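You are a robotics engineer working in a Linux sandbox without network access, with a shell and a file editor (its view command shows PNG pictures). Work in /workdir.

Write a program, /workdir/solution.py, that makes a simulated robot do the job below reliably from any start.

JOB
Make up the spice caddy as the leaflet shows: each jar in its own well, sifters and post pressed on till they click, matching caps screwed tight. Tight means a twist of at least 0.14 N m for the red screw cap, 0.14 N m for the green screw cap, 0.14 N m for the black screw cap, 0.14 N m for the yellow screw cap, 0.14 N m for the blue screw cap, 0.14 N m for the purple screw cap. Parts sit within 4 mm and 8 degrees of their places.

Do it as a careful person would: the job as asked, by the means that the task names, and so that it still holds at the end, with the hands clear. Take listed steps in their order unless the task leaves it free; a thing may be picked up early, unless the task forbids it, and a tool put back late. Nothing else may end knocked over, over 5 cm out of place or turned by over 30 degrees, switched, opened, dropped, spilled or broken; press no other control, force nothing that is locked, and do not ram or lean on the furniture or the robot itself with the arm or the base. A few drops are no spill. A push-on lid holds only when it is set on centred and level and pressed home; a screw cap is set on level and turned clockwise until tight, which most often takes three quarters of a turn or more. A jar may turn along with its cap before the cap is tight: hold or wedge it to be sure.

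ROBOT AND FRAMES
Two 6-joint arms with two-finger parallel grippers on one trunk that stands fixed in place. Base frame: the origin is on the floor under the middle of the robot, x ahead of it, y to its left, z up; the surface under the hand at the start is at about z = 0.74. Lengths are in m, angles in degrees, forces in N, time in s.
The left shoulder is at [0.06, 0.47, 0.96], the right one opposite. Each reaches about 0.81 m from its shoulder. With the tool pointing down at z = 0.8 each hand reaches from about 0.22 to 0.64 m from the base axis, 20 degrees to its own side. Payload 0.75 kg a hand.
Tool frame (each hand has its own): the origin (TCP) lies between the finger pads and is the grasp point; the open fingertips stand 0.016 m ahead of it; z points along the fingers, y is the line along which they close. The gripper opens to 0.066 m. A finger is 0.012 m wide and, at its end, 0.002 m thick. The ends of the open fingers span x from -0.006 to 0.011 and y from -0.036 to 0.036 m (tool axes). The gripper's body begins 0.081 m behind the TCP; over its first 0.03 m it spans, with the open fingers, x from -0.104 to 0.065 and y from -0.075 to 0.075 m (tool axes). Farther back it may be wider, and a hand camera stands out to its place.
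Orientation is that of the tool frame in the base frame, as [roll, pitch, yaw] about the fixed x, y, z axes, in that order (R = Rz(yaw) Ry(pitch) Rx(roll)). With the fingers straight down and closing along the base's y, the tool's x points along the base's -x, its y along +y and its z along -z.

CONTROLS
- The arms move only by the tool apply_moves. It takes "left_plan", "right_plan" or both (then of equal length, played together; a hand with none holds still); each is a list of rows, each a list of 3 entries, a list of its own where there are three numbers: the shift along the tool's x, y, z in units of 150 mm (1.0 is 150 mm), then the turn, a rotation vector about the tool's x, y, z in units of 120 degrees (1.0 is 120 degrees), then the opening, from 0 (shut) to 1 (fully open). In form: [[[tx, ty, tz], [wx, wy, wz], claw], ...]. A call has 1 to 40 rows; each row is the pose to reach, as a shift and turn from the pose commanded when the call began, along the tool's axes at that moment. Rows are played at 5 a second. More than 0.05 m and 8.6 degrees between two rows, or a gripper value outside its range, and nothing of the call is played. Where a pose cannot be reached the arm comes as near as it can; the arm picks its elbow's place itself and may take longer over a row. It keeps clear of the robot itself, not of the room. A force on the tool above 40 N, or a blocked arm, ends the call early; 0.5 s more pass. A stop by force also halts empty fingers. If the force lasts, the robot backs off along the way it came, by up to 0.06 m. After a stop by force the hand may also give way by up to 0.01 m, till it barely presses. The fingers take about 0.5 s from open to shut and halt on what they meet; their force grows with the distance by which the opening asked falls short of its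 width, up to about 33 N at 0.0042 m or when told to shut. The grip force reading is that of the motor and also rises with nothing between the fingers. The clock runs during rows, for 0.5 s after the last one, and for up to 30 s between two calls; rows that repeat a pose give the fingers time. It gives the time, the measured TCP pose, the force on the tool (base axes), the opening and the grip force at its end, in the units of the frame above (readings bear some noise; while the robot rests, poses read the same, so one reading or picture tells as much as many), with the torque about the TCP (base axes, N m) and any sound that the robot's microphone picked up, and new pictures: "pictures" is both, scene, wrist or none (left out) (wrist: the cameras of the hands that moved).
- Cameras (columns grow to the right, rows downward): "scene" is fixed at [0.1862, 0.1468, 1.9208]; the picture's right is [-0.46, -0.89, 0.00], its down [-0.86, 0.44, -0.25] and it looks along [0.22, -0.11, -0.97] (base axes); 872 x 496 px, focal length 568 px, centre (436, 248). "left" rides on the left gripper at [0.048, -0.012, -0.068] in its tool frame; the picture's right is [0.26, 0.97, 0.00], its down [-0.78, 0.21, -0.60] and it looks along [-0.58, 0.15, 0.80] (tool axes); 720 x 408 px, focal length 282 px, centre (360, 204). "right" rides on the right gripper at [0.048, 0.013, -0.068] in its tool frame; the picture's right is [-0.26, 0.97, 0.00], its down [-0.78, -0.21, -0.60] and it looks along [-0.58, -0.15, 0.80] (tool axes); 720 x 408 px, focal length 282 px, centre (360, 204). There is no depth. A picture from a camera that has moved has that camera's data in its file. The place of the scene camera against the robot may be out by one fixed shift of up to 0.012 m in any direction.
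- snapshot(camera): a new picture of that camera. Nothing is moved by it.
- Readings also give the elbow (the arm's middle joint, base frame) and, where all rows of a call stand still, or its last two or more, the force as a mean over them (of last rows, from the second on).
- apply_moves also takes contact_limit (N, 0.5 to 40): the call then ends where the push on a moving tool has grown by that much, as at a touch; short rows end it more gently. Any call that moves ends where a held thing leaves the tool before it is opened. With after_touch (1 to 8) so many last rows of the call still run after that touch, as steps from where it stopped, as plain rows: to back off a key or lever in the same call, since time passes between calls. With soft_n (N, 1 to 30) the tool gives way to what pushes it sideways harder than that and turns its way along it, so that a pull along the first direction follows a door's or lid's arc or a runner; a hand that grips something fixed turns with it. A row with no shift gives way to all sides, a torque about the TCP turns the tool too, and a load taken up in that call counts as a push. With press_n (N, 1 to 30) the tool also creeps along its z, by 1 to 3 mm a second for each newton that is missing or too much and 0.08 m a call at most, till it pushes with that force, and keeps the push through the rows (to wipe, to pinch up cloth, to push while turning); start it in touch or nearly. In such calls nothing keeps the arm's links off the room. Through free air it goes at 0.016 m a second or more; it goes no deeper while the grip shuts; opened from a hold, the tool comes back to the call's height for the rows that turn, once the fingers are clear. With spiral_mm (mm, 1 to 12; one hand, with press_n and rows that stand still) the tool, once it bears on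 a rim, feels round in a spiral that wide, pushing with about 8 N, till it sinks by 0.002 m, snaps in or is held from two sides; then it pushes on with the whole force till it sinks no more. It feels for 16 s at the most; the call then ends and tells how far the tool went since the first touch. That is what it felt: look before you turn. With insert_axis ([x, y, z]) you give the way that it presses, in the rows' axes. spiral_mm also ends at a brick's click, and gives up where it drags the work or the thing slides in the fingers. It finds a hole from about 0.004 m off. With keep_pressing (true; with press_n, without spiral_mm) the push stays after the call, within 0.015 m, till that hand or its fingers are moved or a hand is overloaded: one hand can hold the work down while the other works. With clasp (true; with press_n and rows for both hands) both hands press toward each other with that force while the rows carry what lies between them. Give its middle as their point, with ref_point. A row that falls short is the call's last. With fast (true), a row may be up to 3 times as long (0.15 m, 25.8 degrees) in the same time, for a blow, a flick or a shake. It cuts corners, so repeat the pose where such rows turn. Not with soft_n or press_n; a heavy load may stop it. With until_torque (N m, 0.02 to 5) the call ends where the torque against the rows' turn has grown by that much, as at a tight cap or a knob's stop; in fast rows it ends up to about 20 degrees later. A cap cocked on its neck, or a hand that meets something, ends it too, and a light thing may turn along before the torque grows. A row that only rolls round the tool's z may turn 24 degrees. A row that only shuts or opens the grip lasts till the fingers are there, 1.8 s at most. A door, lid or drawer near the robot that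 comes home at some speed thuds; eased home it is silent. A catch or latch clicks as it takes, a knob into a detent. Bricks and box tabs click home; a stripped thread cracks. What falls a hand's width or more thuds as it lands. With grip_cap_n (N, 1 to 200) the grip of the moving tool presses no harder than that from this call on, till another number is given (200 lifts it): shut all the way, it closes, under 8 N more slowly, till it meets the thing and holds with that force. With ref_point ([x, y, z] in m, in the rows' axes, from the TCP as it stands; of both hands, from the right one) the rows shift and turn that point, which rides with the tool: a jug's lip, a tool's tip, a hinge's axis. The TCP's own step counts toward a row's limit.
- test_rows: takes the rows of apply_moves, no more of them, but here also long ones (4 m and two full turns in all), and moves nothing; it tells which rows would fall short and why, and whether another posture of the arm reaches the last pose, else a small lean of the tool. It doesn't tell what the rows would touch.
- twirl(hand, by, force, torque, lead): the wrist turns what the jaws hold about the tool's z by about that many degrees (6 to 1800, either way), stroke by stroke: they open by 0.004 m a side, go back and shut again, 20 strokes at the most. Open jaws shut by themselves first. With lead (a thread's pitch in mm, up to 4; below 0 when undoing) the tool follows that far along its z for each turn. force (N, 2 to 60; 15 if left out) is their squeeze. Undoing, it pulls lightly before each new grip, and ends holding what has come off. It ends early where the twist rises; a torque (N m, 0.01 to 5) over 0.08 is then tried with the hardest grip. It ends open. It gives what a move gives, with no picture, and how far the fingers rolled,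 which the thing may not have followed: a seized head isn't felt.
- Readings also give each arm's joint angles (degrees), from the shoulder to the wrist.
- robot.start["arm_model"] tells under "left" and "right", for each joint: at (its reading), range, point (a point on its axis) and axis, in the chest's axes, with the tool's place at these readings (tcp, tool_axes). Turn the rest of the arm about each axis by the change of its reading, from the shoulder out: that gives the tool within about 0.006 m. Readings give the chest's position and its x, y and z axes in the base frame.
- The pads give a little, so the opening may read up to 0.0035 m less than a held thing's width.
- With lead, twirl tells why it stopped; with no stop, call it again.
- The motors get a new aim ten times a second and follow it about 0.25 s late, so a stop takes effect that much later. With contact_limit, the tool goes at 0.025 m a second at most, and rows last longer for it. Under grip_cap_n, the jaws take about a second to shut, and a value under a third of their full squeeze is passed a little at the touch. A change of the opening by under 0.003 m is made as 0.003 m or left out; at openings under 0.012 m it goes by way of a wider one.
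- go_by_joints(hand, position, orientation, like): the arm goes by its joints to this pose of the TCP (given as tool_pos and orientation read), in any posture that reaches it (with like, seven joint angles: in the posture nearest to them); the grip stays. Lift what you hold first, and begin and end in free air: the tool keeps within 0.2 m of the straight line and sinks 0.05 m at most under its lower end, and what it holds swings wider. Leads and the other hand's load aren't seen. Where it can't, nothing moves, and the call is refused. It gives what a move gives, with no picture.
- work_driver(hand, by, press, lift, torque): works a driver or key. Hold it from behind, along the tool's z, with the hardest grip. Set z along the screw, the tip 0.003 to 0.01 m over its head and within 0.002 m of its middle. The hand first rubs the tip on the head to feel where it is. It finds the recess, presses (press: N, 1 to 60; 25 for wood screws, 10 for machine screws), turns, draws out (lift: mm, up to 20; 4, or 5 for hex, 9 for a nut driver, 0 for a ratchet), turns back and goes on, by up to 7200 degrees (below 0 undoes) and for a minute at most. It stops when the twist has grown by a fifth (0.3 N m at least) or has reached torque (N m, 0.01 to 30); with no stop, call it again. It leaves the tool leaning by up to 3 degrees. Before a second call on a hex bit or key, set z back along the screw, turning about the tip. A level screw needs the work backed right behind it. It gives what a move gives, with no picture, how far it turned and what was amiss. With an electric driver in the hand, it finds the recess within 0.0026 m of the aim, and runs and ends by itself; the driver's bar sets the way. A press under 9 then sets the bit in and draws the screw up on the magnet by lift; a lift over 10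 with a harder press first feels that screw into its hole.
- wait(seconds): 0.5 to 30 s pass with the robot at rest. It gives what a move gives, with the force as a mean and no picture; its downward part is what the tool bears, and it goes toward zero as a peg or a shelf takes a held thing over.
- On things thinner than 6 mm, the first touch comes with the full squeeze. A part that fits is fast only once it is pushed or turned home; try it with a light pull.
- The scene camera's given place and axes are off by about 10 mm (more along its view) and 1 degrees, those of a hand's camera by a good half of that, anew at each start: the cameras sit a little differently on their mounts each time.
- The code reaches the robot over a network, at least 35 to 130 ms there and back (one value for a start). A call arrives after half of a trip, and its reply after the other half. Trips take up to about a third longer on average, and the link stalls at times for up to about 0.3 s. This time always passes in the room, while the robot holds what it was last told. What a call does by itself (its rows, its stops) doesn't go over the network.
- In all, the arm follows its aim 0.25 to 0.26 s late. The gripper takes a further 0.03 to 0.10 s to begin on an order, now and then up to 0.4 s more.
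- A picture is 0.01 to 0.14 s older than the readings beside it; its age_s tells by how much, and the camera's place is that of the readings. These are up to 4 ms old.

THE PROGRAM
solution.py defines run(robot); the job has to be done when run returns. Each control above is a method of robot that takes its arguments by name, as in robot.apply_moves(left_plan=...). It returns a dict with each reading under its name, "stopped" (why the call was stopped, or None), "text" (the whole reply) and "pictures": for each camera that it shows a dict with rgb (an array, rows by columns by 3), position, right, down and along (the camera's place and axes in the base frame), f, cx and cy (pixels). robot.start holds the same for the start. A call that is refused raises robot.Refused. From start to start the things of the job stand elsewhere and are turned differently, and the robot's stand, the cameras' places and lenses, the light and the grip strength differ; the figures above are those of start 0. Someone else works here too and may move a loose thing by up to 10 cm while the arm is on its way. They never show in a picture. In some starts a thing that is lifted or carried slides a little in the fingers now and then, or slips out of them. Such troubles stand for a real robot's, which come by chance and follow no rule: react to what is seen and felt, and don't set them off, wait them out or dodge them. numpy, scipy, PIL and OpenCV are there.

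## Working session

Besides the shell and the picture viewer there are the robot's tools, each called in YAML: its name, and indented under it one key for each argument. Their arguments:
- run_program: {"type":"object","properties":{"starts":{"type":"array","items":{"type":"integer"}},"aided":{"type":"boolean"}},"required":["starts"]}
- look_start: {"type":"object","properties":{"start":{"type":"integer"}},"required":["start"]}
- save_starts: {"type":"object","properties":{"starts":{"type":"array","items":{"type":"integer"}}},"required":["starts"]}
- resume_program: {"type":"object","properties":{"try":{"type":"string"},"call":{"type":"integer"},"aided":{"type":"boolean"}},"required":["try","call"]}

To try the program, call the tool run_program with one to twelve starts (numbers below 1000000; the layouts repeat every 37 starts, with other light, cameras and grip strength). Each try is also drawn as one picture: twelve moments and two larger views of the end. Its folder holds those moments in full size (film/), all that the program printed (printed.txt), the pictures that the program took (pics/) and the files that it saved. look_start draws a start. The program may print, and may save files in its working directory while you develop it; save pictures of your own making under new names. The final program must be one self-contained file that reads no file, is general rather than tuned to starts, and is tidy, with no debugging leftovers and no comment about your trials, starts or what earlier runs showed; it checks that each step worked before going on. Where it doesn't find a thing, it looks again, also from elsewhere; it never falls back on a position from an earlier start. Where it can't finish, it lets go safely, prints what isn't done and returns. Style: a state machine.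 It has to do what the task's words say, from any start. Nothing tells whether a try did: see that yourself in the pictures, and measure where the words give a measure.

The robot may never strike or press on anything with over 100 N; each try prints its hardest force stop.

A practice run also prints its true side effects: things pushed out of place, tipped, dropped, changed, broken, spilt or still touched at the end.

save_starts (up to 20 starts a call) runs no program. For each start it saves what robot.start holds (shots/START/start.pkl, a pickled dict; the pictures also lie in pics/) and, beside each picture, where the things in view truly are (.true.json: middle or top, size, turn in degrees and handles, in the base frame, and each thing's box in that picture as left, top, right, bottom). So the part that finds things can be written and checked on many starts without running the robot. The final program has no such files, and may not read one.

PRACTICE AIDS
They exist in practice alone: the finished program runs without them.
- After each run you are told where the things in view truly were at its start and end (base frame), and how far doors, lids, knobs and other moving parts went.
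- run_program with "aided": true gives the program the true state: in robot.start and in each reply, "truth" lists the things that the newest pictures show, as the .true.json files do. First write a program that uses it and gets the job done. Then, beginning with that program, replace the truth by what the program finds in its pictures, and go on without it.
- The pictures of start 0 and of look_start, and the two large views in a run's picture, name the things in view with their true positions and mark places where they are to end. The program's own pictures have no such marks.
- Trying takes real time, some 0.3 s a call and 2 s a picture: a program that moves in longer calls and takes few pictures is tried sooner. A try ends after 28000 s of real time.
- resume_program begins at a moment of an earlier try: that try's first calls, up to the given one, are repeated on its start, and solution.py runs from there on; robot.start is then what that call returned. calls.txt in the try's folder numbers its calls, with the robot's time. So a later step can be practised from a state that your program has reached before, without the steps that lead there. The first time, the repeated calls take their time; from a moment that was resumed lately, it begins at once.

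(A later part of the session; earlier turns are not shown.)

```bash
cd /workdir; cat src/h_job.py
```

```text
# ---------------------------------------------------------------- the job

PRESS_FORCES = (9, 15, 20, 25, 30)
THREAD_DROP, STROKE, TIGHT_TWIST = 0.0045, rad(160), 0.42


class Job:
    """The state machine: each state is a method that returns the next one."""

    def __init__(self, robot):
        self.arms = [Arm(robot, "right"), Arm(robot, "left")]
        self.arm = self.fitter = self.arms[1]
        self.room = Room(self.fitter)
        self.scout = Scout(self.room, self.arms)
        self.part, self.grasp, self.seat, self.goal, self.avoid = self.room.caddy, 0, None, None, ()
        self.mapped = False

    # ---- taking stock

    def survey(self):
        """Calibrates both arms and finds everything on the table."""
        scout = self.scout
        for arm in self.arms:
            scout.calibrate_on_caddy(arm)
            scout.scan_side(arm, 10)
        scout.find_prints()
        scout.map_room()
        scout.find_prints()
        scout.find_post()
        self.mapped = True
        return self.choose

    def search(self):
        """Looks for a missing part, first where it was last, then all over the table."""
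        scout, part = self.scout, self.part
        if part.last_seen is not None and part.kind != "post":
            self.arm = min(self.arms, key=lambda arm: norm(arm.shoulder - part.last_seen))
            for radius in (0.06, 0.14):
                around = np.linspace(-radius, radius, 5)
                scout.scan(self.arm, grid(around, around, (TABLE + 0.04,)) + part.last_seen * (1, 1, 0), 4)
                scout.find_prints()
                if part.pose is not None:
                    return self.choose
        for self.arm in self.arms:
            scout.scan_side(self.arm, 7)
        scout.find_prints()
        scout.find_post()
        if part.pose is None:
            part.failures += 2
            raise Trouble(f"the {part} is nowhere to be seen")
        return self.choose

    def choose(self):
        """Takes up the next part in the leaflet's order."""
        room, missing = self.room, self.scout.missing()
        if room.caddy.given_up:
            return self.finish
        if not self.mapped:
            return self.survey
        if missing:
            self.part = missing[0]
            return self.search
        self.scout.views, self.scout.sightings = [], []
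        due = [p for p in room.loose if not p.done and not p.given_up and (room.base_of(p).done or room.base_of(p) is room.caddy)]
        if not due:
            return self.finish
        if well_reach(room.caddy.pose) > WELL_REACH and not any(p.done for p in room.loose[3:]):
            return self.make_room
        self.part = min(due, key=lambda p: (p.step, p.failures // 2 + p.moves // 2, tilt_of(p.pose) > 45))
        self.seat, self.avoid = room.seat_of(self.part), ()
        return self.check if self.misfit()[0] < 0.006 else self.plan

    def make_room(self):
        """Clears the caddy's way, then has it slid within the fitting hand's reach."""
        self.part, self.seat, self.avoid = self.room.caddy, caddy_berth(self.room), ()
        if self.seat is None:
            raise Trouble("there is no room for the caddy within reach")
        blockers = [p for p in in_the_way(self.room, self.seat) if p.failures < 2]
        D("berth", self.seat[:2, 3].round(3), *blockers)  #D
        if blockers:
            self.part = min(blockers, key=lambda p: (p.failures, tilt_of(p.pose) > 45))
            self.seat, self.avoid = None, between(self.room.caddy.pose, self.seat, 4)
        return self.plan

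    # ---- fetching a part

    def plan(self):
        """Settles the arm and the grasp; if the part is hemmed in, a neighbour is moved instead."""
        room, part = self.room, self.part
        neighbours = sorted((p for p in room.loose if p.pose is not None and not p.done and p is not part),
                            key=lambda p: norm(p.centre - part.centre))
        aside = [*self.avoid, shift(*part.centre[:2], TABLE)]
        for mover, seat, avoid in [(part, self.seat, self.avoid)] + [(p, None, aside) for p in neighbours[:2]]:
            mover.last_seen = mover.centre
            plan = norm(mover.centre - part.centre) < 0.15 and plan_move(room, self.arms, mover, seat, avoid)
            if plan:
                part.failures += mover is not part
                self.part, self.avoid, (self.arm, self.grasp, self.seat) = mover, avoid, plan
                return self.approach
        raise Trouble(f"there is no way to take the {part}")

    def approach(self):
        """Looks at the part from just before it and brings the open fingers round it."""
        arm, part, grasps, views = self.arm, self.part, grasps_of(self.part.kind), []
        grasp, back = grasps.poses[self.grasp], shift(z=-BACK_OFF[part.kind])
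        stops = arm.joints_for(part.pose @ grasp @ back @ frame(origin=[(.035, 0, -.015), (.025, 0, 0), (-.03, 0, -.01), TCP]))
        handy = (joint_room(stops) > 0) & (self.room.clearance(arm, stops, WIDEST) > 0.015)
        for joints in [*stops[:-1][handy[:-1]][:1], stops[-1]]:
            self.scout.travel(arm, joints)
            views.append(arm.view())
        fit = self.scout.update(part, views)
        if not fit or not fit.evidence[-1].telling:
            self.scout.examine(arm, part, views[-1:])
            self.scout.travel(arm, arm.joints_for(part.pose @ grasp @ back))
        if norm(part.centre - part.last_seen) > 0.012:
            return self.choose
        arm.open_to(grasps.openings[self.grasp])
        goal = part.pose @ grasp
        if arm.creep(goal, goal[:3, 2]) > 0.004:
            raise Trouble(f"the fingers did not get round the {part}")
        return self.take

    def take(self):
        arm, part, grasps = self.arm, self.part, grasps_of(self.part.kind)
        arm.open_to(0)
        D(" grip", arm.width)  #D
        if abs(arm.width - grasps.widths[self.grasp]) > 0.005:
            raise Trouble(f"the fingers did not close on the {part}")
        if part.kind == "caddy":
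            return self.slide
        arm.held, arm.in_hand = part, inv(grasps.squared[self.grasp])
        self.goal, part.pose = part.pose, None
        arm.glide(shift(z=0.025) @ arm.pose, 0.012)
        return self.deliver

    def slide(self):
        arm, caddy = self.arm, self.part
        hold, bias = inv(caddy.pose) @ arm.pose, arm.bias
        try:
            for _ in range(2):
                arm.glide(self.seat @ hold, 0.01)
        finally:
            arm.bias = bias
            self.room.move_caddy(on_table(arm.pose @ inv(hold)))
        self.let_go()
        self.scout.examine(arm, caddy)
        caddy.moves += 1
        caddy.failures += caddy.moves > 2
        return self.choose

    def deliver(self):
        """Decides, from how the part really sits in the hand, whether it goes to its seat or is put down."""
        arm, part = self.arm, self.part
        self.scout.check_hold(arm)
        hold = inv(arm.in_hand)[None], np.array([arm.width]), np.zeros(1)
        if self.seat is not None:
            goal = best_place(self.room, arm, part, hold, self.room.seat_of(part))[2]
            if goal is not None:
                self.goal = goal
                return self.insert
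        goal = best_place(self.room, arm, part, hold, None, self.avoid)[2]
        self.goal = self.goal if goal is None else goal
        return self.put_down

    def put_down(self):
        arm, part = self.arm, self.part
        self.scout.travel(arm, self.above_goal(0.025))
        self.scout.check_hold(arm)
        short = arm.creep(shift(z=-0.002) @ self.goal @ inv(arm.in_hand), -UP, centre_of(part.kind, arm.in_hand), 0.004)
        if short > 0.012:
            raise Trouble(f"something is under the {part}")
        part.moves += 1
        self.let_go()
        part.pose = self.room.settled(part.kind, part.pose)
        if not self.scout.update(part, [arm.view()]):
            self.scout.examine(arm, part)
        return self.choose

    # ---- fitting it

    def insert(self):
        """Measures the seat afresh and lowers the part onto it."""
        arm, part, room = self.arm, self.part, self.room
        sink, on_seat = SINK[part.kind], inv(room.seat_of(part)) @ self.goal
        self.scout.examine(arm, room.base_of(part), near=self.above_goal(sink + 0.02))
        self.goal = room.seat_of(part) @ on_seat
        self.scout.travel(arm, self.above_goal(sink + 0.02))
        arm.sounds = ""
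        for aside in ((0, 0), (0, 0), (.002, 0), (-.002, 0), (0, .002), (0, -.002)):
            self.scout.check_hold(arm)
            goal, foot = shift(*aside) @ self.goal @ inv(arm.in_hand), arm.in_hand[:3, 3]
            arm.creep(shift(z=sink + 0.003) @ goal, -UP, foot, 0.0008)
            arm.creep(shift(z=sink - 0.005) @ goal, -UP, foot, 0.0015, 0.004)
            short = arm.creep(shift(z=-0.001) @ goal, -UP, foot, 0.004, 0.008)
            if short < (0.006 if part.kind != "post" else sink - 0.006):
                return self.press_home if part.kind in ("sifter", "post") else self.release
            arm.glide(shift(z=sink + 0.012) @ goal, 0.012)
        raise Trouble(f"the {part} does not go in")

    def press_home(self):
        self.part.clicked = self.press_till_click(self.arm.in_hand[:3, 3], PRESS_FORCES[:-1])
        return self.release

    def release(self):
        self.let_go()
        return self.check

    def check(self):
        """Looks at how the part sits, and at what is left to do about it."""
        part = self.part
        self.scout.examine(self.arm, part, spread=LOOSE / 3)
        aside, high, tilt = self.misfit()
        D(" check", part, "aside %.1f high %.1f tilt %.1f" % (aside * 1e3, high * 1e3, tilt), part.clicked)  #D
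        if aside > 0.004 or tilt > 6 or high > (0.003 if part.kind in ("jar", "cap") else SINK[part.kind] - 0.003):
            part.failures += 1
            return self.plan if not part.given_up else self.choose
        if part.kind == "cap":
            return self.screw
        if part.kind != "jar" and not part.clicked:
            return self.tamp
        part.done = True
        return self.choose

    def tamp(self):
        """Presses on the part's top with the shut fingertips."""
        arm, part = self.fitter, self.part
        self.arm, top = arm, carry(part.pose, UP * HEIGHTS[part.kind])
        goal = self.from_above(top, 0.0) @ shift(*-FINGERTIP)
        self.scout.travel(arm, arm.joints_for(arm.within_reach(shift(z=0.02) @ goal)))
        arm.open_to(0)
        arm.sounds = ""
        arm.creep(shift(z=-0.002) @ goal, -UP, FINGERTIP)
        part.clicked = self.press_till_click(FINGERTIP, PRESS_FORCES)
        arm.glide(shift(z=0.03) @ goal)
        arm.open_to(WIDEST)
        if not part.clicked:
            raise Trouble(f"the {part} did not click")
        return self.check

    def screw(self):
        """Turns the cap clockwise, stroke by stroke, till it is tight and down on its jar."""
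        arm, cap = self.fitter, self.part
        self.arm, tight = arm, False
        for _ in range(6):
            start = self.from_above(cap.centre + UP * 0.002, -STROKE)
            self.scout.travel(arm, arm.joints_for(arm.within_reach(shift(z=0.035) @ start)))
            views = [arm.view()]
            if not (self.scout.update(cap, views) or self.scout.update(cap, views, priors=spun(cap.pose, 36))):
                self.scout.examine(arm, cap, views)
                continue
            arm.creep(self.from_above(cap.centre + UP * 0.002, -STROKE), -UP, tolerance=0.001)
            arm.open_to(0)
            before = arm.pose
            D(" cap grip", arm.width)  #D
            tight = abs(arm.width - 2 * CAP_RADIUS) < 0.003 and self.tighten()
            turned = frame(turn(2, yaw_of(arm.pose) - yaw_of(before)))
            self.let_go()
            cap.pose = shift(z=-0.002) @ cap.pose @ turned
            if tight:
                break
        self.scout.update(cap, [arm.view()], priors=spun(cap.pose, 36))
        self.scout.examine(arm, cap, spread=LOOSE / 3)
        _, high, tilt = self.misfit()
        D(" screwed", cap, "high %.1f tilt %.1f" % (high * 1e3, tilt), tight)  #D
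        if not tight or high > 0.0025 - THREAD_DROP:
            raise Trouble(f"the {cap} is not down tight")
        cap.done = True
        return self.choose

    # ---- trouble and the end

    def recover(self):
        """Gets the hand clear after a step that failed, with the part if it is still held."""
        arm = self.arm
        arm.bias = SAG
        arm.press(0)
        if arm.held and arm.width < 0.008:
            arm.held.last_seen, arm.held = arm.pose[:3, 3], None
        if not arm.held:
            self.let_go()
            return self.choose
        arm.glide(shift(z=0.03) @ arm.pose, 0.012)
        if arm.held.failures % 2 == 0:
            self.seat = None
        return self.deliver if arm.held.failures % 3 else self.abandon

    def abandon(self):
        """Lowers the held part over a free spot till it touches, however it hangs, and lets go."""
        arm, part = self.arm, self.arm.held
        places, costs = standing_places(self.room, arm, part, [self.room.caddy.pose])
        goal = self.from_above(places[costs.argmin(), :3, 3] + UP * 0.02, arm.read[5])
        self.scout.travel(arm, arm.joints_for(arm.within_reach(shift(z=HEIGHTS[part.kind]) @ goal)))
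        arm.creep(arm.within_reach(goal), -UP, tolerance=0.01, longest=0.01)
        self.let_go()
        part.last_seen, part.pose = part.centre, None
        return self.choose

    def finish(self):
        for arm in self.arms:
            self.scout.park(arm)
        return None

    # ---- motions and measures that the states share

    def above_goal(self, height):
        """The posture that holds the part this high over where it is to go."""
        return self.arm.joints_for(self.arm.within_reach(shift(z=height) @ self.goal @ inv(self.arm.in_hand)))

    def from_above(self, point, roll):
        """The tool pose that points straight down at a point, with the last joint at roll."""
        joints = self.arm.joints_for(self.arm.within_reach(frame(pointing(0), point)))
        return frame(self.arm.tool_at(np.r_[joints[:5], roll])[:3, :3], point)

    def misfit(self):
        """How far the part is beside and above its seat, and by how many degrees it leans."""
        offset = (self.part.pose - self.room.seat_of(self.part))[:3, 3]
        return norm(offset[:2]), offset[2], tilt_of(self.part.pose)

    def let_go(self):
        """Takes the push off, opens a little, backs off and opens wide."""
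        arm = self.arm
        arm.press(0)
        if arm.held:
            arm.held.pose, arm.held = arm.pose @ arm.in_hand, None
        arm.open_to(arm.width + 0.012)
        if self.room.clearance(arm, arm.read[None], WIDEST)[0] < 0.02:
            arm.glide(arm.pose @ shift(z=-BACK_OFF[self.part.kind]), 0.015)
        arm.open_to(WIDEST)

    def press_till_click(self, point, forces):
        for force in forces:
            if not self.arm.clicked:
                self.arm.press(force, point)
                D("  press", force, self.arm.reply[self.arm.side + "_contact_force"], self.arm.pose[2, 3].round(4), self.arm.sounds)  #D
        return self.arm.clicked

    def tighten(self):
        """One stroke of the wrist; gives whether the cap then bore the full twist."""
        arm = self.arm
        for _ in range(4):
            if not arm.roll_to(STROKE, until_torque=0.25):
                return False
            for _ in range(7):
                arm.roll_to(arm.aim[5] + rad(1.5))
                D("  twist", deg(arm.read[5]).round(1), deg(arm.aim - arm.read)[5].round(1), arm.twist, arm.width)  #D
                if arm.twist >= TIGHT_TWIST:
                    return True
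        return False


def run(robot):
    job = Job(robot)
    state = job.choose
    for step in range(MOST_STEPS + 10):
        if step >= MOST_STEPS:
            job.give_up()
        try:
            D("STATE", state.__name__, job.part, job.arm.side)  #D
            state = state()
        except (Trouble, robot.Refused) as trouble:
            D("TROUBLE", job.part, trouble)  #D
            job.part.failures += 1
            job.part.trouble, state = str(trouble), job.recover
        if state is None:
            break
    job.report()
```

```bash
cd /workdir; cat src/a_head.py src/e_arm.py
```

```text
"""Makes up the spice caddy: six jars, six sifters, six caps and the post, in the leaflet's order.

The hand cameras find every part by its print or outline and calibrate the arms on the way.
The left hand does all the fitting, straight from above; the caddy is slid within its reach
first, and parts that it cannot take as they lie are stood up or passed over the table.
"""
import itertools
from functools import lru_cache
from operator import itemgetter

import cv2
import numpy as np
from numpy.linalg import inv, norm

cv2.setNumThreads(1)
rad, deg, by_cost = np.radians, np.degrees, itemgetter(0)

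TABLE = 0.74
TABLE_WIDTH = 1.2
PAD, PAD_HALF = 0.01, np.array([0.165, 0.115])
LEAFLET_HALF, LEAFLET_LEAN = (0.15, 0.21), rad(34)
SPICES = ("ONION", "SALT", "MUSTARD", "PEPPER", "THYME", "PAPRIKA")
WELLS = {spice: np.array([0.08 - 0.08 * (i % 3), 0.046 if i < 3 else -0.046, 0.0])
         for i, spice in enumerate(SPICES)}
CADDY_HALF = np.array([0.125, 0.095])
CADDY_TOP, WELL_FLOOR, PIN_TOP = 0.0368, 0.010, 0.058
JAR_HALF, JAR_BODY, JAR_TOP = 0.0218, 0.083, 0.104
SIFTER_RADIUS, SIFTER_TOP = 0.019, 0.012
CAP_RADIUS, CAP_TOP = 0.0228, 0.026
POST_PROFILE = ((0, .0162), (.023, .0162), (.034, .0092), (.11, .0081), (.115, .011), (.12, .0145),
                (.125, .0163), (.136, .016), (.141, .013), (.1435, .007), (.1445, .002))
POST_TOP = POST_PROFILE[-1][0]
UP = np.array([0.0, 0.0, 1.0])


# ---------------------------------------------------------------- geometry

def turn(axis, angle):
    """Rotation matrices about a coordinate axis (0, 1 or 2), for one angle or an array."""
    i, j = (axis + 1) % 3, (axis + 2) % 3
    out = np.zeros(np.shape(angle) + (3, 3))
    out[..., axis, axis] = 1
    out[..., i, i] = out[..., j, j] = np.cos(angle)
    out[..., j, i] = np.sin(angle)
    out[..., i, j] = -out[..., j, i]
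    return out


def frame(rotation=np.eye(3), origin=(0, 0, 0)):
    shape = np.broadcast_shapes(np.shape(rotation)[:-2], np.shape(origin)[:-1])
    out = np.zeros(shape + (4, 4))
    out[..., :3, :3], out[..., :3, 3], out[..., 3, 3] = rotation, origin, 1
    return out


def shift(x=0.0, y=0.0, z=0.0):
    return frame(origin=(x, y, z))


def carry(pose, points):
    """Points given in a frame (or in each of several), in the frame's parent."""
    points = np.asarray(points, float)
    if points.ndim == 1:
        return pose[..., :3, :3] @ points + pose[..., :3, 3]
    return points @ np.swapaxes(pose[..., :3, :3], -1, -2) + pose[..., None, :3, 3]


def unit(v):
    return v / (norm(v, axis=-1, keepdims=True) + 1e-12)


def from_rotvec(v):
    return cv2.Rodrigues(np.array(v, float))[0]


def to_rotvec(rotation):
    skew = (rotation - rotation.T)[[2, 0, 1], [1, 2, 0]] / 2
    return unit(skew) * np.arctan2(norm(skew), (np.trace(rotation) - 1) / 2)


def from_twist(v):
    return frame(from_rotvec(v[:3]), v[3:6])


def to_twist(pose):
    return np.r_[to_rotvec(pose[:3, :3]), pose[:3, 3]]


def swing(a, b):
    """The least rotation that takes the direction a to the direction b."""
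    axis = np.cross(a, b)
    return from_rotvec(unit(axis) * np.arctan2(norm(axis), np.dot(a, b)))


def tilt_of(pose):
    return deg(np.arccos(np.clip(pose[..., 2, 2], -1, 1)))


def yaw_of(pose):
    return np.arctan2(pose[..., 1, 0], pose[..., 0, 0])


def levelled(pose):
    """The pose turned so that its most nearly vertical axis is vertical."""
    k = np.argmax(abs(pose[2, :3]))
    return frame(swing(pose[:3, k], UP * np.sign(pose[2, k])) @ pose[:3, :3], pose[:3, 3])


def on_table(pose):
    return frame(turn(2, yaw_of(pose)), np.r_[pose[:2, 3], TABLE])


def grid(*axes):
    return np.stack(np.meshgrid(*axes, indexing="ij"), -1).reshape(-1, len(axes))


# ---------------------------------------------------------------- kinematics

SHOULDERS = {"left": np.array([0.06, 0.47, 0.96]), "right": np.array([0.06, -0.47, 0.96])}
UPPER_ARM, FOREARM, HAND = np.array([0.05955, 0.0, 0.3]), 0.3, 0.199744
FLANGE = np.array([[0.0, 0, 1], [0, 1, 0], [-1, 0, 0]])
JOINT_LOW, JOINT_HIGH = rad([-170, -95, 26, -165, 14, -166]), rad([170, 65, 168, 165, 119, 166])


def pointing(yaw, lean=0.0, roll=0.0):
    """The tool pointing down, leant outward along the heading yaw and rolled about its z."""
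    return turn(2, yaw) @ turn(1, np.pi - lean) @ turn(2, roll)


def elbow_of(side, q):
    return SHOULDERS[side] + turn(2, q[..., 0]) @ turn(1, q[..., 1]) @ UPPER_ARM


def forward(side, q):
    fore = turn(2, q[..., 0]) @ turn(1, q[..., 1] + q[..., 2] - np.pi / 2)
    tool = fore @ turn(0, q[..., 3]) @ turn(1, q[..., 4]) @ turn(0, q[..., 5]) @ FLANGE
    return frame(tool, elbow_of(side, q) + fore[..., 0] * FOREARM + tool[..., 2] * HAND)


def inverse(side, pose):
    """Joint angles for tool poses; out of reach the arm comes out straight, past its limits."""
    wrist = pose[..., :3, 3] - pose[..., :3, 2] * HAND - SHOULDERS[side]
    span, upper = norm(wrist, axis=-1), norm(UPPER_ARM)
    waist, rise = np.arctan2(wrist[..., 1], wrist[..., 0]), np.arcsin(wrist[..., 2] / span)
    near = np.arccos(np.clip((upper ** 2 + span ** 2 - FOREARM ** 2) / (2 * upper * span), -1, 1))
    far = np.arccos(np.clip((FOREARM ** 2 + span ** 2 - upper ** 2) / (2 * FOREARM * span), -1, 1))
    lift = np.pi / 2 - rise - near - np.arctan2(UPPER_ARM[0], UPPER_ARM[2])
    rest = turn(1, rise - far) @ turn(2, -waist) @ pose[..., :3, :3] @ FLANGE.T
    return np.stack([waist, lift, far - rise + np.pi / 2 - lift,
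                     np.arctan2(rest[..., 1, 0], -rest[..., 2, 0]),
                     np.arccos(np.clip(rest[..., 0, 0], -1, 1)),
                     np.arctan2(rest[..., 0, 1], rest[..., 0, 2])], -1)


def joint_room(q):
    """How far the joints are from the nearest limit."""
    return np.minimum(q - JOINT_LOW, JOINT_HIGH - q).min(-1)


# ---------------------------------------------------------------- arms

# What an arm's readings may be out by: its joints, its camera's mount and its base.
ERROR_SPREAD = np.array([.016, .008, .008, .05, .025, .035, .007, .007, .007, .004, .004, .006,
                         .004, .007, 1e-5, .004, .003, .002])
PLAY, SAG = rad([0.5, 1.45, 0.8, 0.15, 0, 0.5]) / 2, rad([0, -0.35, 0, 0, 0, 0])
STIFFNESS = np.array([2, 4.7, 3.5, 1.6, 1.6, 0.5]) / rad(1)
WIDEST = 0.066
TCP, FINGERTIP = np.zeros(3), np.array([0.003, 0, 0.016])


class Trouble(Exception):
    """A step did not work out; the job takes stock and tries again."""


def between(first, last, count):
    """Poses evenly spaced on the straight way from one to another, both included."""
    spin = to_rotvec(last[:3, :3] @ first[:3, :3].T)
    return np.array([frame(from_rotvec(spin * t) @ first[:3, :3], first[:3, 3] + (last - first)[:3, 3] * t)
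                     for t in np.linspace(0, 1, count)])


def resampled(points, lengths):
    """The polyline cut into equal pieces no longer than 1, given the lengths of its sections."""
    run = np.r_[0, np.cumsum(lengths + 1e-9)]
    at = np.linspace(0, run[-1], int(run[-1]) + 2)
    return np.transpose([np.interp(at, run, column) for column in np.transpose(points)])


def in_steps(path, step):
    return resampled(path, abs(np.diff(path, axis=0)).max(1) / step)


class Arm:
    """One arm, steered by its joint readings so as to make up for its play and softness."""

    def __init__(self, robot, side):
        self.robot, self.side, self.shoulder = robot, side, SHOULDERS[side]
        self.errors, self.blur = np.zeros(len(ERROR_SPREAD)), 0.8
        self.claw, self.held, self.in_hand, self.sounds = 1.0, None, None, ""
        self.note(robot.start)
        self.aim, self.bias = self.read, SAG
        picture = robot.start["pictures"][side]
        u, _, v = np.linalg.svd(np.c_[picture["right"], picture["down"], picture["along"]])
        self.given_mount = inv(forward(side, self.read)) @ frame(u @ v, picture["position"])
        self.last_view = View(self, picture)

    def note(self, reply):
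        roll, pitch, yaw = rad(reply[self.side + "_orientation"])
        rotation = turn(2, yaw) @ turn(1, pitch) @ turn(0, roll)
        self.read = inverse(self.side, frame(rotation, reply[self.side + "_tool_pos"]))
        self.width, self.twist = reply[self.side + "_width"], reply[self.side + "_ft_torque"][2]
        self.sounds += str(reply.get("heard") or "")
        self.reply = reply  #D

    def base(self, errors):
        return shift(*self.shoulder) @ from_twist(errors[12:]) @ shift(*-self.shoulder)

    def camera_at(self, read, errors):
        return self.base(errors) @ forward(self.side, read + errors[:6]) @ self.given_mount @ from_twist(errors[6:12])

    def tool_at(self, read):
        return self.base(self.errors) @ forward(self.side, read + self.errors[:6])

    def joints_for(self, pose):
        return inverse(self.side, inv(self.base(self.errors)) @ pose) - self.errors[:6]

    def reaches(self, pose):
        return joint_room(self.joints_for(pose)) > 0

    def within_reach(self, pose):
        """The pose, drawn in level toward the shoulder if it is too far away."""
        wrist = carry(pose, -UP * HAND) - self.shoulder
        excess = norm(wrist[:2]) - np.sqrt(max(0.596 ** 2 - wrist[2] ** 2, 0))
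        return shift(*-unit(wrist[:2]) * max(excess, 0)) @ pose

    @property
    def mount(self):
        return self.given_mount @ from_twist(self.errors[6:12])

    @property
    def pose(self):
        return self.tool_at(self.read)

    @property
    def clicked(self):
        return "snap" in self.sounds or "click" in self.sounds

    @property
    def slack(self):
        return np.clip(self.aim - self.read - self.bias, -PLAY, PLAY)

    def jacobian(self, point):
        """How each joint turns the tool and moves a point that rides with it (base axes)."""
        here, moved = self.pose, self.tool_at(self.read + np.eye(6) * 1e-5)
        return 1e5 * np.transpose([np.r_[to_rotvec(m[:3, :3] @ here[:3, :3].T), carry(m - here, point)] for m in moved])

    def play(self, aims, **options):
        """Sends joint aims as rows. Any stop but the one asked for is trouble."""
        twists = map(to_twist, inv(forward(self.side, self.aim)) @ forward(self.side, np.array(aims)))
        rows = [[(t[3:] / 0.15).tolist(), (deg(t[:3]) / 120).tolist(), self.claw] for t in twists]
        reply = self.robot.apply_moves(**{self.side + "_plan": rows}, **options)
        self.note(reply)
        self.aim = self.read if reply["stopped"] else aims[-1]
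        if reply["stopped"] and "torque" not in reply["stopped"]:
            raise Trouble(reply["stopped"])
        return reply

    def sweep(self, aims, step=0.04):
        """Goes through joint aims in rows of at most step (m)."""
        aims = in_steps(np.r_[[self.aim], aims], rad(1))
        poses = forward(self.side, aims)
        change = np.diff(poses, axis=0)
        rows = resampled(aims, np.maximum(norm(change[:, :3, 3], axis=1) / step,
                                          norm(change[:, :3, :3], axis=(1, 2)) / rad(8.2) / np.sqrt(2)))[1:]
        for part in np.array_split(rows, (len(rows) + 20) // 21):
            self.play(part)

    def learn(self, motion, gain):
        """Updates how far the aims must lie beyond the readings, given which way each joint ran."""
        miss = self.aim - self.read - self.bias
        self.bias = self.bias + gain * (miss - np.where(motion != 0, motion * PLAY, np.clip(miss, -PLAY, PLAY)))

    def follow(self, path, step=0.04):
        path = in_steps(np.r_[[self.read], path], rad(0.5))
        slacks = [self.slack]
        for motion in np.diff(path, axis=0):
            slacks.append(np.clip(slacks[-1] + 2 * motion, -PLAY, PLAY))
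        self.sweep((path + self.bias + slacks)[1:], step)
        if abs(self.read - path[-1]).max() > rad(7):
            D("short", deg(self.read - path[-1]).round(1), self.reply["text"][:300])  #D
            self.aim, self.bias = self.read, SAG
            raise Trouble("the arm fell short")
        motion = path[-1] - path[max(-len(path), -8)]
        self.learn(np.sign(motion) * (abs(motion) > rad(0.3)), 0.5)

    def glide(self, goal, step=0.025):
        path = self.joints_for(between(self.pose, self.within_reach(goal), 8)[1:])
        self.follow(np.clip(path, JOINT_LOW - rad(3), JOINT_HIGH + rad(3)), step)

    def nudge(self, goal, point, way, push=0.0):
        """One small step; the wrist makes what is too fine for the big joints."""
        before, slack, slopes = self.read, self.slack, self.jacobian(point)
        wanted = self.joints_for(goal) - before
        motion = np.where((abs(wanted) < rad([0.25, 0.12, 0.3, 0, 0, 0])) & (wanted * slack < 0), 0, wanted)
        across = np.r_[(np.eye(3) - np.outer(way, way)) @ slopes[3:], [0.1 * way @ slopes[:3]]]
        motion[3:] += np.linalg.lstsq(across[:, 3:], across @ (wanted - motion), rcond=0.1)[0]
        self.sweep([before + motion + self.bias + np.clip(slack + 12 * motion, -PLAY, PLAY)
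                    + push * way @ slopes[3:] / STIFFNESS])
        if not push:
            self.learn(np.sign(self.read - before) * (abs(self.read - before) > rad(0.15)), 0.3)

    def creep(self, goal, way, point=TCP, tolerance=0.0015, longest=0.02):
        """Steps along way to the goal, keeping a point on the line; gives how far short it stalled."""
        def offsets():
            error = carry(goal - self.pose, point)
            return error @ way, norm(error - error @ way * way)

        push, (ahead, aside) = 0.0, offsets()
        trace = []  #D
        for _ in range(22):
            if (ahead < 0.0008 and aside < tolerance) or push > 5:
                break
            step = min(max(ahead * 0.55, 0.0025), ahead, longest)
            if aside > tolerance and ahead > 0:
                step = max(0, (ahead - 0.002) / 2)
            self.nudge(shift(*way * (step - ahead)) @ goal, point, way, push)
            before, (ahead, aside) = ahead, offsets()
            push = push + 2 if step > 0.0007 and before - ahead < step / 4 else 0.0
            trace.append("%.1f/%.1f" % (ahead * 1e3, aside * 1e3))  #D
        D("  creep", *trace, self.reply[self.side + "_contact_force"])  #D
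        return ahead

    def press(self, force, point=TCP):
        """Bears straight down with about that force (N) from where the tool is."""
        load = -force * self.jacobian(point)[5] / STIFFNESS
        self.sweep([self.read + self.bias + load + np.sign(load) * PLAY * (0, 1, 1, 0, 0, 0)], 0.01)

    def roll_to(self, angle, **options):
        """Turns the last joint alone; gives whether that was stopped."""
        while angle > self.aim[5] + 1e-6:
            end = np.r_[self.aim[:5], min(angle, self.aim[5] + rad(110))]
            if self.play(in_steps(np.array([self.aim, end]), rad(10))[1:], **options)["stopped"]:
                return True
        return False

    def open_to(self, width):
        claw, self.claw = self.claw, float(min(1, width / WIDEST))
        if claw != self.claw:
            self.play([self.aim])

    def view(self):
        picture = self.play([self.aim], pictures="wrist")["pictures"][self.side]
        self.last_view = View(self, picture)
        return self.last_view
```

```bash
cd /workdir; cat src/c_fit.py
```

```text
# ---------------------------------------------------------------- what the parts look like

# Type size of each spice's name, in mm.
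TYPE_SIZE = {"caddy": dict(zip(SPICES, (13.17, 13.12, 9.85, 11.92, 13.46, 10.9))),
             "jar": dict(zip(SPICES, (8.95, 11.48, 5.94, 7.1, 8.35, 6.53))),
             "cap": dict(zip(SPICES, (9.25, 11.22, 6.27, 7.61, 8.78, 7.0)))}
LABEL_HEIGHT, LABEL_HALF, LABEL_OUT, CADDY_LABEL_ROW = 0.058, (0.0175, 0.012), 0.0224, 0.083
PROFILES = {"sifter": ((0, SIFTER_RADIUS), (SIFTER_TOP, SIFTER_RADIUS)),
            "cap": ((0, CAP_RADIUS), (CAP_TOP, CAP_RADIUS)),
            "post": POST_PROFILE,
            "neck": ((JAR_BODY, .019), (.0955, .019), (.096, .0165), (JAR_TOP, .0165))}
HEIGHTS = {"caddy": CADDY_TOP, "jar": JAR_TOP, "sifter": SIFTER_TOP, "cap": CAP_TOP, "post": POST_TOP}


def print_at(origin, across, down, pitch):
    """The map from a stencil's (x, y, 1) to points of a part."""
    return np.c_[np.r_[across, 0] * pitch, np.r_[down, 0] * pitch, np.r_[origin, 1]]


@lru_cache(None)
def prints_of(kind, name):
    flat = (1, 0, 0), (0, -1, 0)
    if kind == "caddy":
        return [(spice, print_at((well[0], np.sign(well[1]) * CADDY_LABEL_ROW, CADDY_TOP), *flat,
                                 TYPE_SIZE[kind][spice] / 2e4)) for spice, well in WELLS.items()]
    if kind == "jar":
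        front = print_at((0, -LABEL_OUT, LABEL_HEIGHT), (1, 0, 0), -UP, TYPE_SIZE[kind][name] / 2e4)
        return [(name, frame(turn(2, k * np.pi / 2)) @ front) for k in range(4)]
    if kind == "cap":
        return [(name, print_at(UP * (CAP_TOP + 0.001), *flat, TYPE_SIZE[kind][name] / 2e4))]
    return [(DOTS, print_at(UP * SIFTER_TOP, *flat, 0.001))] if kind == "sifter" else []


def label_outline(eye):
    """Points and tangents along the borders of those of a jar's labels that face the eye."""
    along = np.linspace(-0.8, 0.8, 7)
    spots = np.r_[grid(along, (-1, 1)), grid((-1, 1), along[::2])] * LABEL_HALF
    points = np.c_[spots[:, 0], np.full(len(spots), -LABEL_OUT), spots[:, 1] + LABEL_HEIGHT]
    tangents = np.eye(3)[[0] * 14 + [2] * 8]
    faces = turn(2, np.arange(4) * np.pi / 2)
    faces = faces[(unit(eye - faces @ (0, -LABEL_OUT, LABEL_HEIGHT)) * faces[:, :, 1]).sum(1) < -0.25]
    return [(v @ faces.transpose(0, 2, 1)).reshape(-1, 3) for v in (points, tangents)]


def turned_outline(profile, eye):
    """Points and tangents of the visible contour of a part that is round about its z."""
    z, r = np.array(profile).T
    bearing, distance = np.arctan2(eye[1], eye[0]), np.hypot(eye[0], eye[1]) + 1e-9
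    run = np.r_[0, np.cumsum(np.hypot(np.diff(z), np.diff(r)))]
    heights = np.interp(np.arange(0.002, run[-1] - 0.001, 0.004), run, z)
    radii, slopes = np.interp(heights, z, r), (np.diff(r) / np.diff(z))[np.searchsorted(z, heights) - 1]
    grazing = (radii + slopes * (eye[2] - heights)) / distance
    side = abs(grazing) < 0.98
    points, tangents = [], []
    for sign in (1, -1):
        out = turn(2, bearing + sign * np.arccos(grazing[side]))[:, :, 0]
        points.append(out * radii[side, None] + UP * heights[side, None])
        tangents.append(out * slopes[side, None] + UP)
    around = turn(2, np.arange(32) * np.pi / 16)
    for k in (0, -1) if r[-1] > 0.005 else (0,):
        points.append(around[:, :, 0] * r[k] + UP * z[k])
        tangents.append(around[:, :, 1])
    points, tangents = np.concatenate(points), np.concatenate(tangents)
    rays = points[:, None] + unit(eye - points)[:, None] * np.geomspace(0.002, 0.16, 24)[:, None]
    inside = norm(rays[..., :2], axis=2) < np.interp(rays[..., 2], z, r, 0, 0) - 0.0001
    return points[~inside.any(1)], tangents[~inside.any(1)]


def outline_of(kind, eye):
    if kind != "jar":
        return turned_outline(PROFILES[kind], eye)
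    points, tangents = turned_outline(PROFILES["neck"], eye)
    beyond = (points[:, 2] > 0.09) & (unit(points[:, :2]) @ unit(eye[:2]) < 0.3)
    return [np.r_[a, b[beyond]] for a, b in zip(label_outline(eye), (points, tangents))]


@lru_cache(None)
def hull_of(kind):
    """Points spread over a part's surface."""
    if kind == "caddy":
        points = grid(np.linspace(-1, 1, 17), np.linspace(-1, 1, 13), (0.15, 1))
        return points[abs(points[:, :2]).max(1) == 1] * np.r_[CADDY_HALF, CADDY_TOP]
    if kind == "leaflet":
        return grid((0,), (-1.05, 1.05), (0, 2)) * (0, *LEAFLET_HALF[::-1]) @ turn(1, LEAFLET_LEAN).T
    if kind == "jar":
        body = grid((-1, 0, 1), (-1, 0, 1), np.linspace(0, 1, 4)) * (JAR_HALF, JAR_HALF, JAR_BODY)
        return np.r_[body, hull_of("neck")]
    z, r = np.array(PROFILES[kind]).T
    heights = np.linspace(z[0], z[-1], 2 + int((z[-1] - z[0]) / 0.012))
    around = turn(2, np.arange(12) * np.pi / 6)[:, :, 0]
    return np.concatenate([around * np.interp(h, z, r) + UP * h for h in heights])


def centre_of(kind, pose):
    return carry(pose, UP * HEIGHTS[kind] / 2)


def floor_of(kind, pose):
    """The height of a part's lowest point above the table."""
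    return carry(pose, hull_of(kind))[..., 2].min(-1) - TABLE


# ---------------------------------------------------------------- views and pose fitting

FINGER_SECTIONS = ((0.016, -0.004, 0.008, 0.003), (0.0, -0.012, 0.012, 0.010),
                   (-0.02, -0.02, 0.02, 0.02), (-0.04, -0.026, 0.024, 0.03),
                   (-0.055, -0.03, 0.027, 0.034), (-0.08, -0.03, 0.027, 0.036))
EDGE_WEIGHT = 0.35
LINEAR = np.float32((np.arange(256) / 255) ** 2.2)


class View:
    """A hand camera's picture, with the arm's readings at the time."""

    def __init__(self, arm, picture):
        self.arm, self.read, self.width = arm, arm.read, arm.width
        self.rgb = np.ascontiguousarray(picture["rgb"], np.uint8)
        self.lens = np.array([[picture["f"], 0, picture["cx"] - 0.5],
                              [0, picture["f"], picture["cy"] - 0.5], [0, 0, 1]])
        self.grey = LINEAR[self.rgb] @ np.float32([0.3, 0.45, 0.25])
        self.words = self.dots = None
        self.place()

    def place(self):
        """Works out where the camera was, and which pixels the fingers leave free."""
        self.tool = self.arm.tool_at(self.read)
        self.camera = self.tool @ self.arm.mount
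        self.free = np.zeros(self.grey.shape, np.uint8)
        self.free[2:-2, 2:-2] = 1
        for sign in (1, -1):
            self.mask([(x, sign * (self.width / 2 + y), z) for z, *xs, thick in FINGER_SECTIONS
                       for x in xs for y in (0, 1.3 * thick)])

    def mask(self, points):
        """Leaves out what is hidden behind the hull of points that ride with the tool."""
        cv2.fillConvexPoly(self.free, cv2.convexHull(np.int32(self.project(inv(self.arm.mount), points))), 0)

    def project(self, in_camera, points):
        points = carry(in_camera, points)
        return points[..., :2] / np.maximum(points[..., 2:], 0.004) * self.lens[0, 0] + self.lens[:2, 2]

    def rays(self, pixels):
        return np.c_[pixels, np.ones(len(pixels))] @ (self.camera[:3, :3] @ inv(self.lens)).T

    def shows(self, pixels):
        x, y = np.int32(np.clip(pixels, 0, np.array(self.free.shape[::-1]) - 1)).T
        return self.free[y, x] > 0


class Evidence:
    """Demands on a part's pose from one view: each point is to project onto a line."""

    def __init__(self, view):
        self.view, self.rows = view, np.zeros((0, 7))
        self.prints = self.prints_due = self.edges = self.edges_due = 0

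    def add(self, points, normals, pixels, weight):
        rows = np.c_[points, normals, (normals * pixels).sum(1), np.full(len(points), weight)]
        self.rows = np.r_[self.rows, rows]

    @property
    def telling(self):
        return self.prints > 0.3 or self.edges > max(12, 0.5 * self.edges_due)

    def of_prints(self):
        self.rows = self.rows[self.rows[:, 6] > EDGE_WEIGHT]
        return self

    def linearised(self, in_camera):
        """Weighted misses, and their change with a twist of the part in the camera's frame."""
        points, normals, lines, weights = np.split(self.rows, (3, 5, 6), axis=1)
        misses = (normals * self.view.project(in_camera, points)).sum(1) - lines[:, 0]
        p = carry(in_camera, points)
        scale = self.view.lens[0, 0] / np.maximum(p[:, 2:], 0.004)
        pull = np.c_[normals, -(normals * p[:, :2]).sum(1) / p[:, 2]] * scale
        weights = weights / np.hypot(0.25, 0.00015 * scale)
        return misses * weights[:, 0], np.c_[np.cross(p, pull), pull] * weights


def match_print(found, in_camera, name, layout, reach):
    view, half = found.view, stencil(name)[1]
    plane = in_camera[:3] @ layout
    homography = view.lens @ plane
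    spots = np.array([(-1, -1), (1, -1), (1, 1), (-1, 1)]) * 4 if name == DOTS else \
        np.array([(-1, 0), (1, 0)]) * (half[0] // 2)
    part = half - abs(spots[0])
    if plane[2, 2] < 0.03 or unit(np.cross(plane[:, 0], plane[:, 1])) @ unit(plane[:, 2]) < 0.2:
        return
    spots = [s for s in spots
             if view.shows(mapped(homography, s + grid((-.9, 0, .9), (-.9, .9)) * part)).all()]
    ends = mapped(homography, [(0, 0), (1, 0), (0, 1)])
    stretch = norm(inv((ends[1:] - ends[0]).T), axis=1)
    if not spots or stretch[0] > (1.6 if name == DOTS else 4) or stretch[1] > (1.6 if name == DOTS else 5):
        return
    margin = np.int32(np.clip(stretch * reach, 3, 40))
    model = as_seen(name, homography, view.arm.blur)
    maps = []
    for spot in spots:
        x, y = half + spot - part
        piece = model[y:y + 2 * part[1] + 1, x:x + 2 * part[0] + 1]
        window = cut_out(view.grey, homography @ slide(*spot), part + margin)
        maps.append(cv2.matchTemplate(window, piece, cv2.TM_CCOEFF_NORMED))
    score, common = peak_of(sum(cv2.dilate(m, None) + m for m in maps) / (2 * len(maps)))
    share = 0.25 if name == DOTS else 0.5
    found.prints_due += share * len(spots)
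    corner = np.maximum(np.int32(np.round(common)) - 3, 0)
    for spot, scores in zip(spots, maps):
        best, at = peak_of(scores[corner[1]:corner[1] + 7, corner[0]:corner[0] + 7])
        if min(score, best) > 0.62:
            pixel = mapped(homography, spot + corner + at - margin)
            found.add([(layout @ np.r_[spot, 1])[:3]] * 2, np.eye(2), np.array([pixel] * 2), 2 * share)
            found.prints += share * min(1.0, (best - 0.55) / 0.3)


def colour_steps(colour):
    """How sharply the colour changes along each search line; hue counts more than shade."""
    change = (colour[:, 4:] - colour[:, :-4]) / (colour.mean(1, keepdims=True) + 0.02)
    return norm(change - 0.5 * change.mean(2, keepdims=True), axis=2)


def redness_steps(colour):
    """How sharply each search line leaves the post's red wood, going outward."""
    redness = cv2.GaussianBlur(np.log((colour[..., 0] + 0.002) / (colour[..., 1] + 0.002)), (7, 1), 1.3)
    wood = np.clip((redness - np.percentile(redness, 75) + 0.3) / 0.2, 0, 1)
    drop = np.maximum(redness[:, :-4] - redness[:, 4:], 0) * np.pad(wood, ((0, 0), (2, 0)), "edge")[:, :-6]
    return 0.25 * np.log1p(drop / 0.1) + 0.1 * np.log1p(colour_steps(colour) / 0.1)


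def match_edges(found, in_camera, kind, reach):
    view, (points, tangents) = found.view, outline_of(kind, inv(in_camera)[:3, 3])
    pixels = view.project(in_camera, points)
    along = unit(view.project(in_camera, points + 1e-4 * tangents) - pixels)
    outward = pixels - view.project(in_camera, UP * np.clip(points, 0.012, HEIGHTS[kind] - 0.012))
    normals = along[:, ::-1] * (1, -1)
    normals[(normals * outward).sum(1) < 0] *= -1
    seen = view.shows(pixels + 4 * normals) & view.shows(pixels - 4 * normals)
    if not seen.any():
        return
    points, pixels, along, normals = points[seen], pixels[seen], along[seen], normals[seen]
    steps = np.arange(-reach - 2, reach + 2.1, 0.5)
    line = pixels[:, None] + normals[:, None] * steps[:, None]
    colour = sum(LINEAR[cv2.remap(view.rgb, np.float32(line + along[:, None] * aside), None,
                                  cv2.INTER_LINEAR, borderMode=cv2.BORDER_REPLICATE)]
                 for aside in (-1.5, -0.5, 0.5, 1.5)) / 4
    strength, steps = (redness_steps if kind == "post" else colour_steps)(colour), steps[2:-2]
    peaks = (strength[:, 1:-1] >= strength[:, 2:]) & (strength[:, 1:-1] > strength[:, :-2])
    best = 1 + (peaks * strength[:, 1:-1] * np.exp(-0.5 * (steps[1:-1] / reach) ** 2)).argmax(1)
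    before, top, after = (strength[np.arange(len(best)), best + k] for k in (-1, 0, 1))
    good = peaks.any(1) & (top > 0.09)
    offsets = steps[best] + 0.25 * (before - after) / np.minimum(before + after - 2 * top, -1e-6)
    found.add(points[good], normals[good], (pixels + normals * offsets[:, None])[good], EDGE_WEIGHT)
    close = abs(offsets) < max(1.2, 0.0006 * view.lens[0, 0] / max(centre_of(kind, in_camera)[2], 0.05))
    found.edges += (np.minimum(1, top / 0.2) * good * close).sum()
    found.edges_due += len(good)


def evidence_of(view, kind, name, pose, reach):
    """Looks for a part's prints and outline within reach (mm) of where the pose puts them."""
    found, in_camera = Evidence(view), inv(view.camera) @ pose
    if kind != "caddy" and not view.shows(view.project(in_camera, hull_of(kind))).any():
        return found
    depth = max(centre_of(kind, in_camera)[2], 0.12 if kind == "caddy" else 0.07)
    pixels = max(2, round(reach * 0.001 * view.lens[0, 0] / depth))
    for word, layout in prints_of(kind, name):
        match_print(found, in_camera, word, layout, pixels)
    if kind == "post" or (kind != "caddy" and reach <= 4 and (found.prints or not found.prints_due)):
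        match_edges(found, in_camera, kind, pixels)
    return found


def adjoint(pose):
    rotation = pose[:3, :3]
    return np.block([[rotation, np.zeros((3, 3))], [np.cross(pose[:3, 3], rotation.T).T, rotation]])


# How far a pose may be from its prior: three turns (rad) and three shifts (m).
LOOSE = np.array([0.15, 0.15, 0.3, 0.02, 0.02, 0.02])
FLAT = np.array([1e-4, 1e-4, 0.3, 0.02, 0.02, 1e-5])
RESTING = np.array([0.02, 0.02, 0.2, 0.01, 0.01, 0.0015])
HELD = np.array([0.02, 0.15, 0.06, 0.004, 0.001, 0.004])


def solve_pose(evidence, pose, prior, axes, spread, slack=1.0):
    """The pose that suits the evidence and lies within spread of the prior in the frame axes."""
    evidence = [e for e in evidence if len(e.rows)]
    for _ in range(3):
        lhs = np.diag(spread ** -2.0)
        rhs = -lhs @ to_twist(inv(axes) @ pose @ inv(prior) @ axes)
        for e in evidence:
            misses, slopes = e.linearised(inv(e.view.camera) @ pose)
            slopes = slopes @ adjoint(inv(e.view.camera) @ axes)
            trusted = slopes.T / (1 + (misses / (1.5 * slack)) ** 2)
            lhs, rhs = lhs + trusted @ slopes, rhs - trusted @ misses
        pose = axes @ from_twist(np.linalg.solve(lhs, rhs)) @ inv(axes) @ pose
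    return pose


class Fit:
    """A part's pose, refined against some views, and how well they bear it out."""

    def __init__(self, views, kind, name, prior, reaches=(5, 3, 2), spread=LOOSE, axes=None):
        if axes is None:
            axes = frame(origin=centre_of(kind, prior))
        self.kind, self.name, self.pose = kind, name, prior
        for reach in reaches:
            self.evidence = [evidence_of(v, kind, name, self.pose, reach) for v in views]
            self.pose = solve_pose(self.evidence, self.pose, prior, axes, spread, reach / 2)
        self.prints, self.prints_due, self.edges, self.edges_due = np.sum(
            [(0, 0, 0, 0)] + [(e.prints, e.prints_due, e.edges, e.edges_due) for e in self.evidence], 0)
        self.witnesses = sum(e.telling for e in self.evidence)
        self.outline = self.edges / (self.edges_due + 5)
        self.support = self.prints + (self.edges - 0.3 * self.edges_due) / 20


def best_fit(views, part, priors, reach, spread, axes=None):
    """The fit from that one of several priors which the views bear out best."""
    fits = [Fit(views, part.kind, part.name, prior, (reach, 4, 2, 2), spread, axes) for prior in priors]
    return max(fits, key=lambda fit: fit.support)


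def calibrate(arms, poses, sightings):
    """Adjusts the arms' errors and the parts' poses together; the first pose is the caddy's.

    sightings holds pairs of an index into poses and the evidence of one view.
    """
    size = len(ERROR_SPREAD)
    first = {arm: size * i for i, arm in enumerate(arms)}
    spread = np.r_[np.tile(ERROR_SPREAD, len(arms)), FLAT * 10, np.tile(LOOSE, len(poses) - 1)]
    for slack in (30, 8, 3, 1.5, 1.5):
        lhs, rhs, cameras = np.diag(spread ** -2.0), np.zeros(len(spread)), {}
        rhs[:size * len(arms)] = np.concatenate([-arm.errors / ERROR_SPREAD ** 2 for arm in arms])
        for index, e in sightings:
            arm = e.view.arm
            if e.view not in cameras:
                camera = arm.camera_at(e.view.read, arm.errors)
                cameras[e.view] = camera, np.transpose(
                    [to_twist(inv(arm.camera_at(e.view.read, arm.errors + step)) @ camera) * 1e5
                     for step in np.eye(size) * 1e-5])
            camera, by_errors = cameras[e.view]
            misses, slopes = e.linearised(inv(camera) @ poses[index])
            slopes = slopes @ np.c_[by_errors, adjoint(inv(camera) @ frame(origin=poses[index][:3, 3]))]
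            trusted = slopes.T / (1 + (misses / slack) ** 2)
            at = np.r_[first[arm] + np.arange(size), size * len(arms) + 6 * index + np.arange(6)]
            lhs[np.ix_(at, at)] += trusted @ slopes
            rhs[at] -= trusted @ misses
        step = np.linalg.solve(lhs, rhs)
        for arm in arms:
            arm.errors = arm.errors + step[first[arm]:first[arm] + size]
        poses = [frame(from_rotvec(v[:3]) @ pose[:3, :3], pose[:3, 3] + v[3:])
                 for pose, v in zip(poses, step[size * len(arms):].reshape(-1, 6))]
    return poses
```

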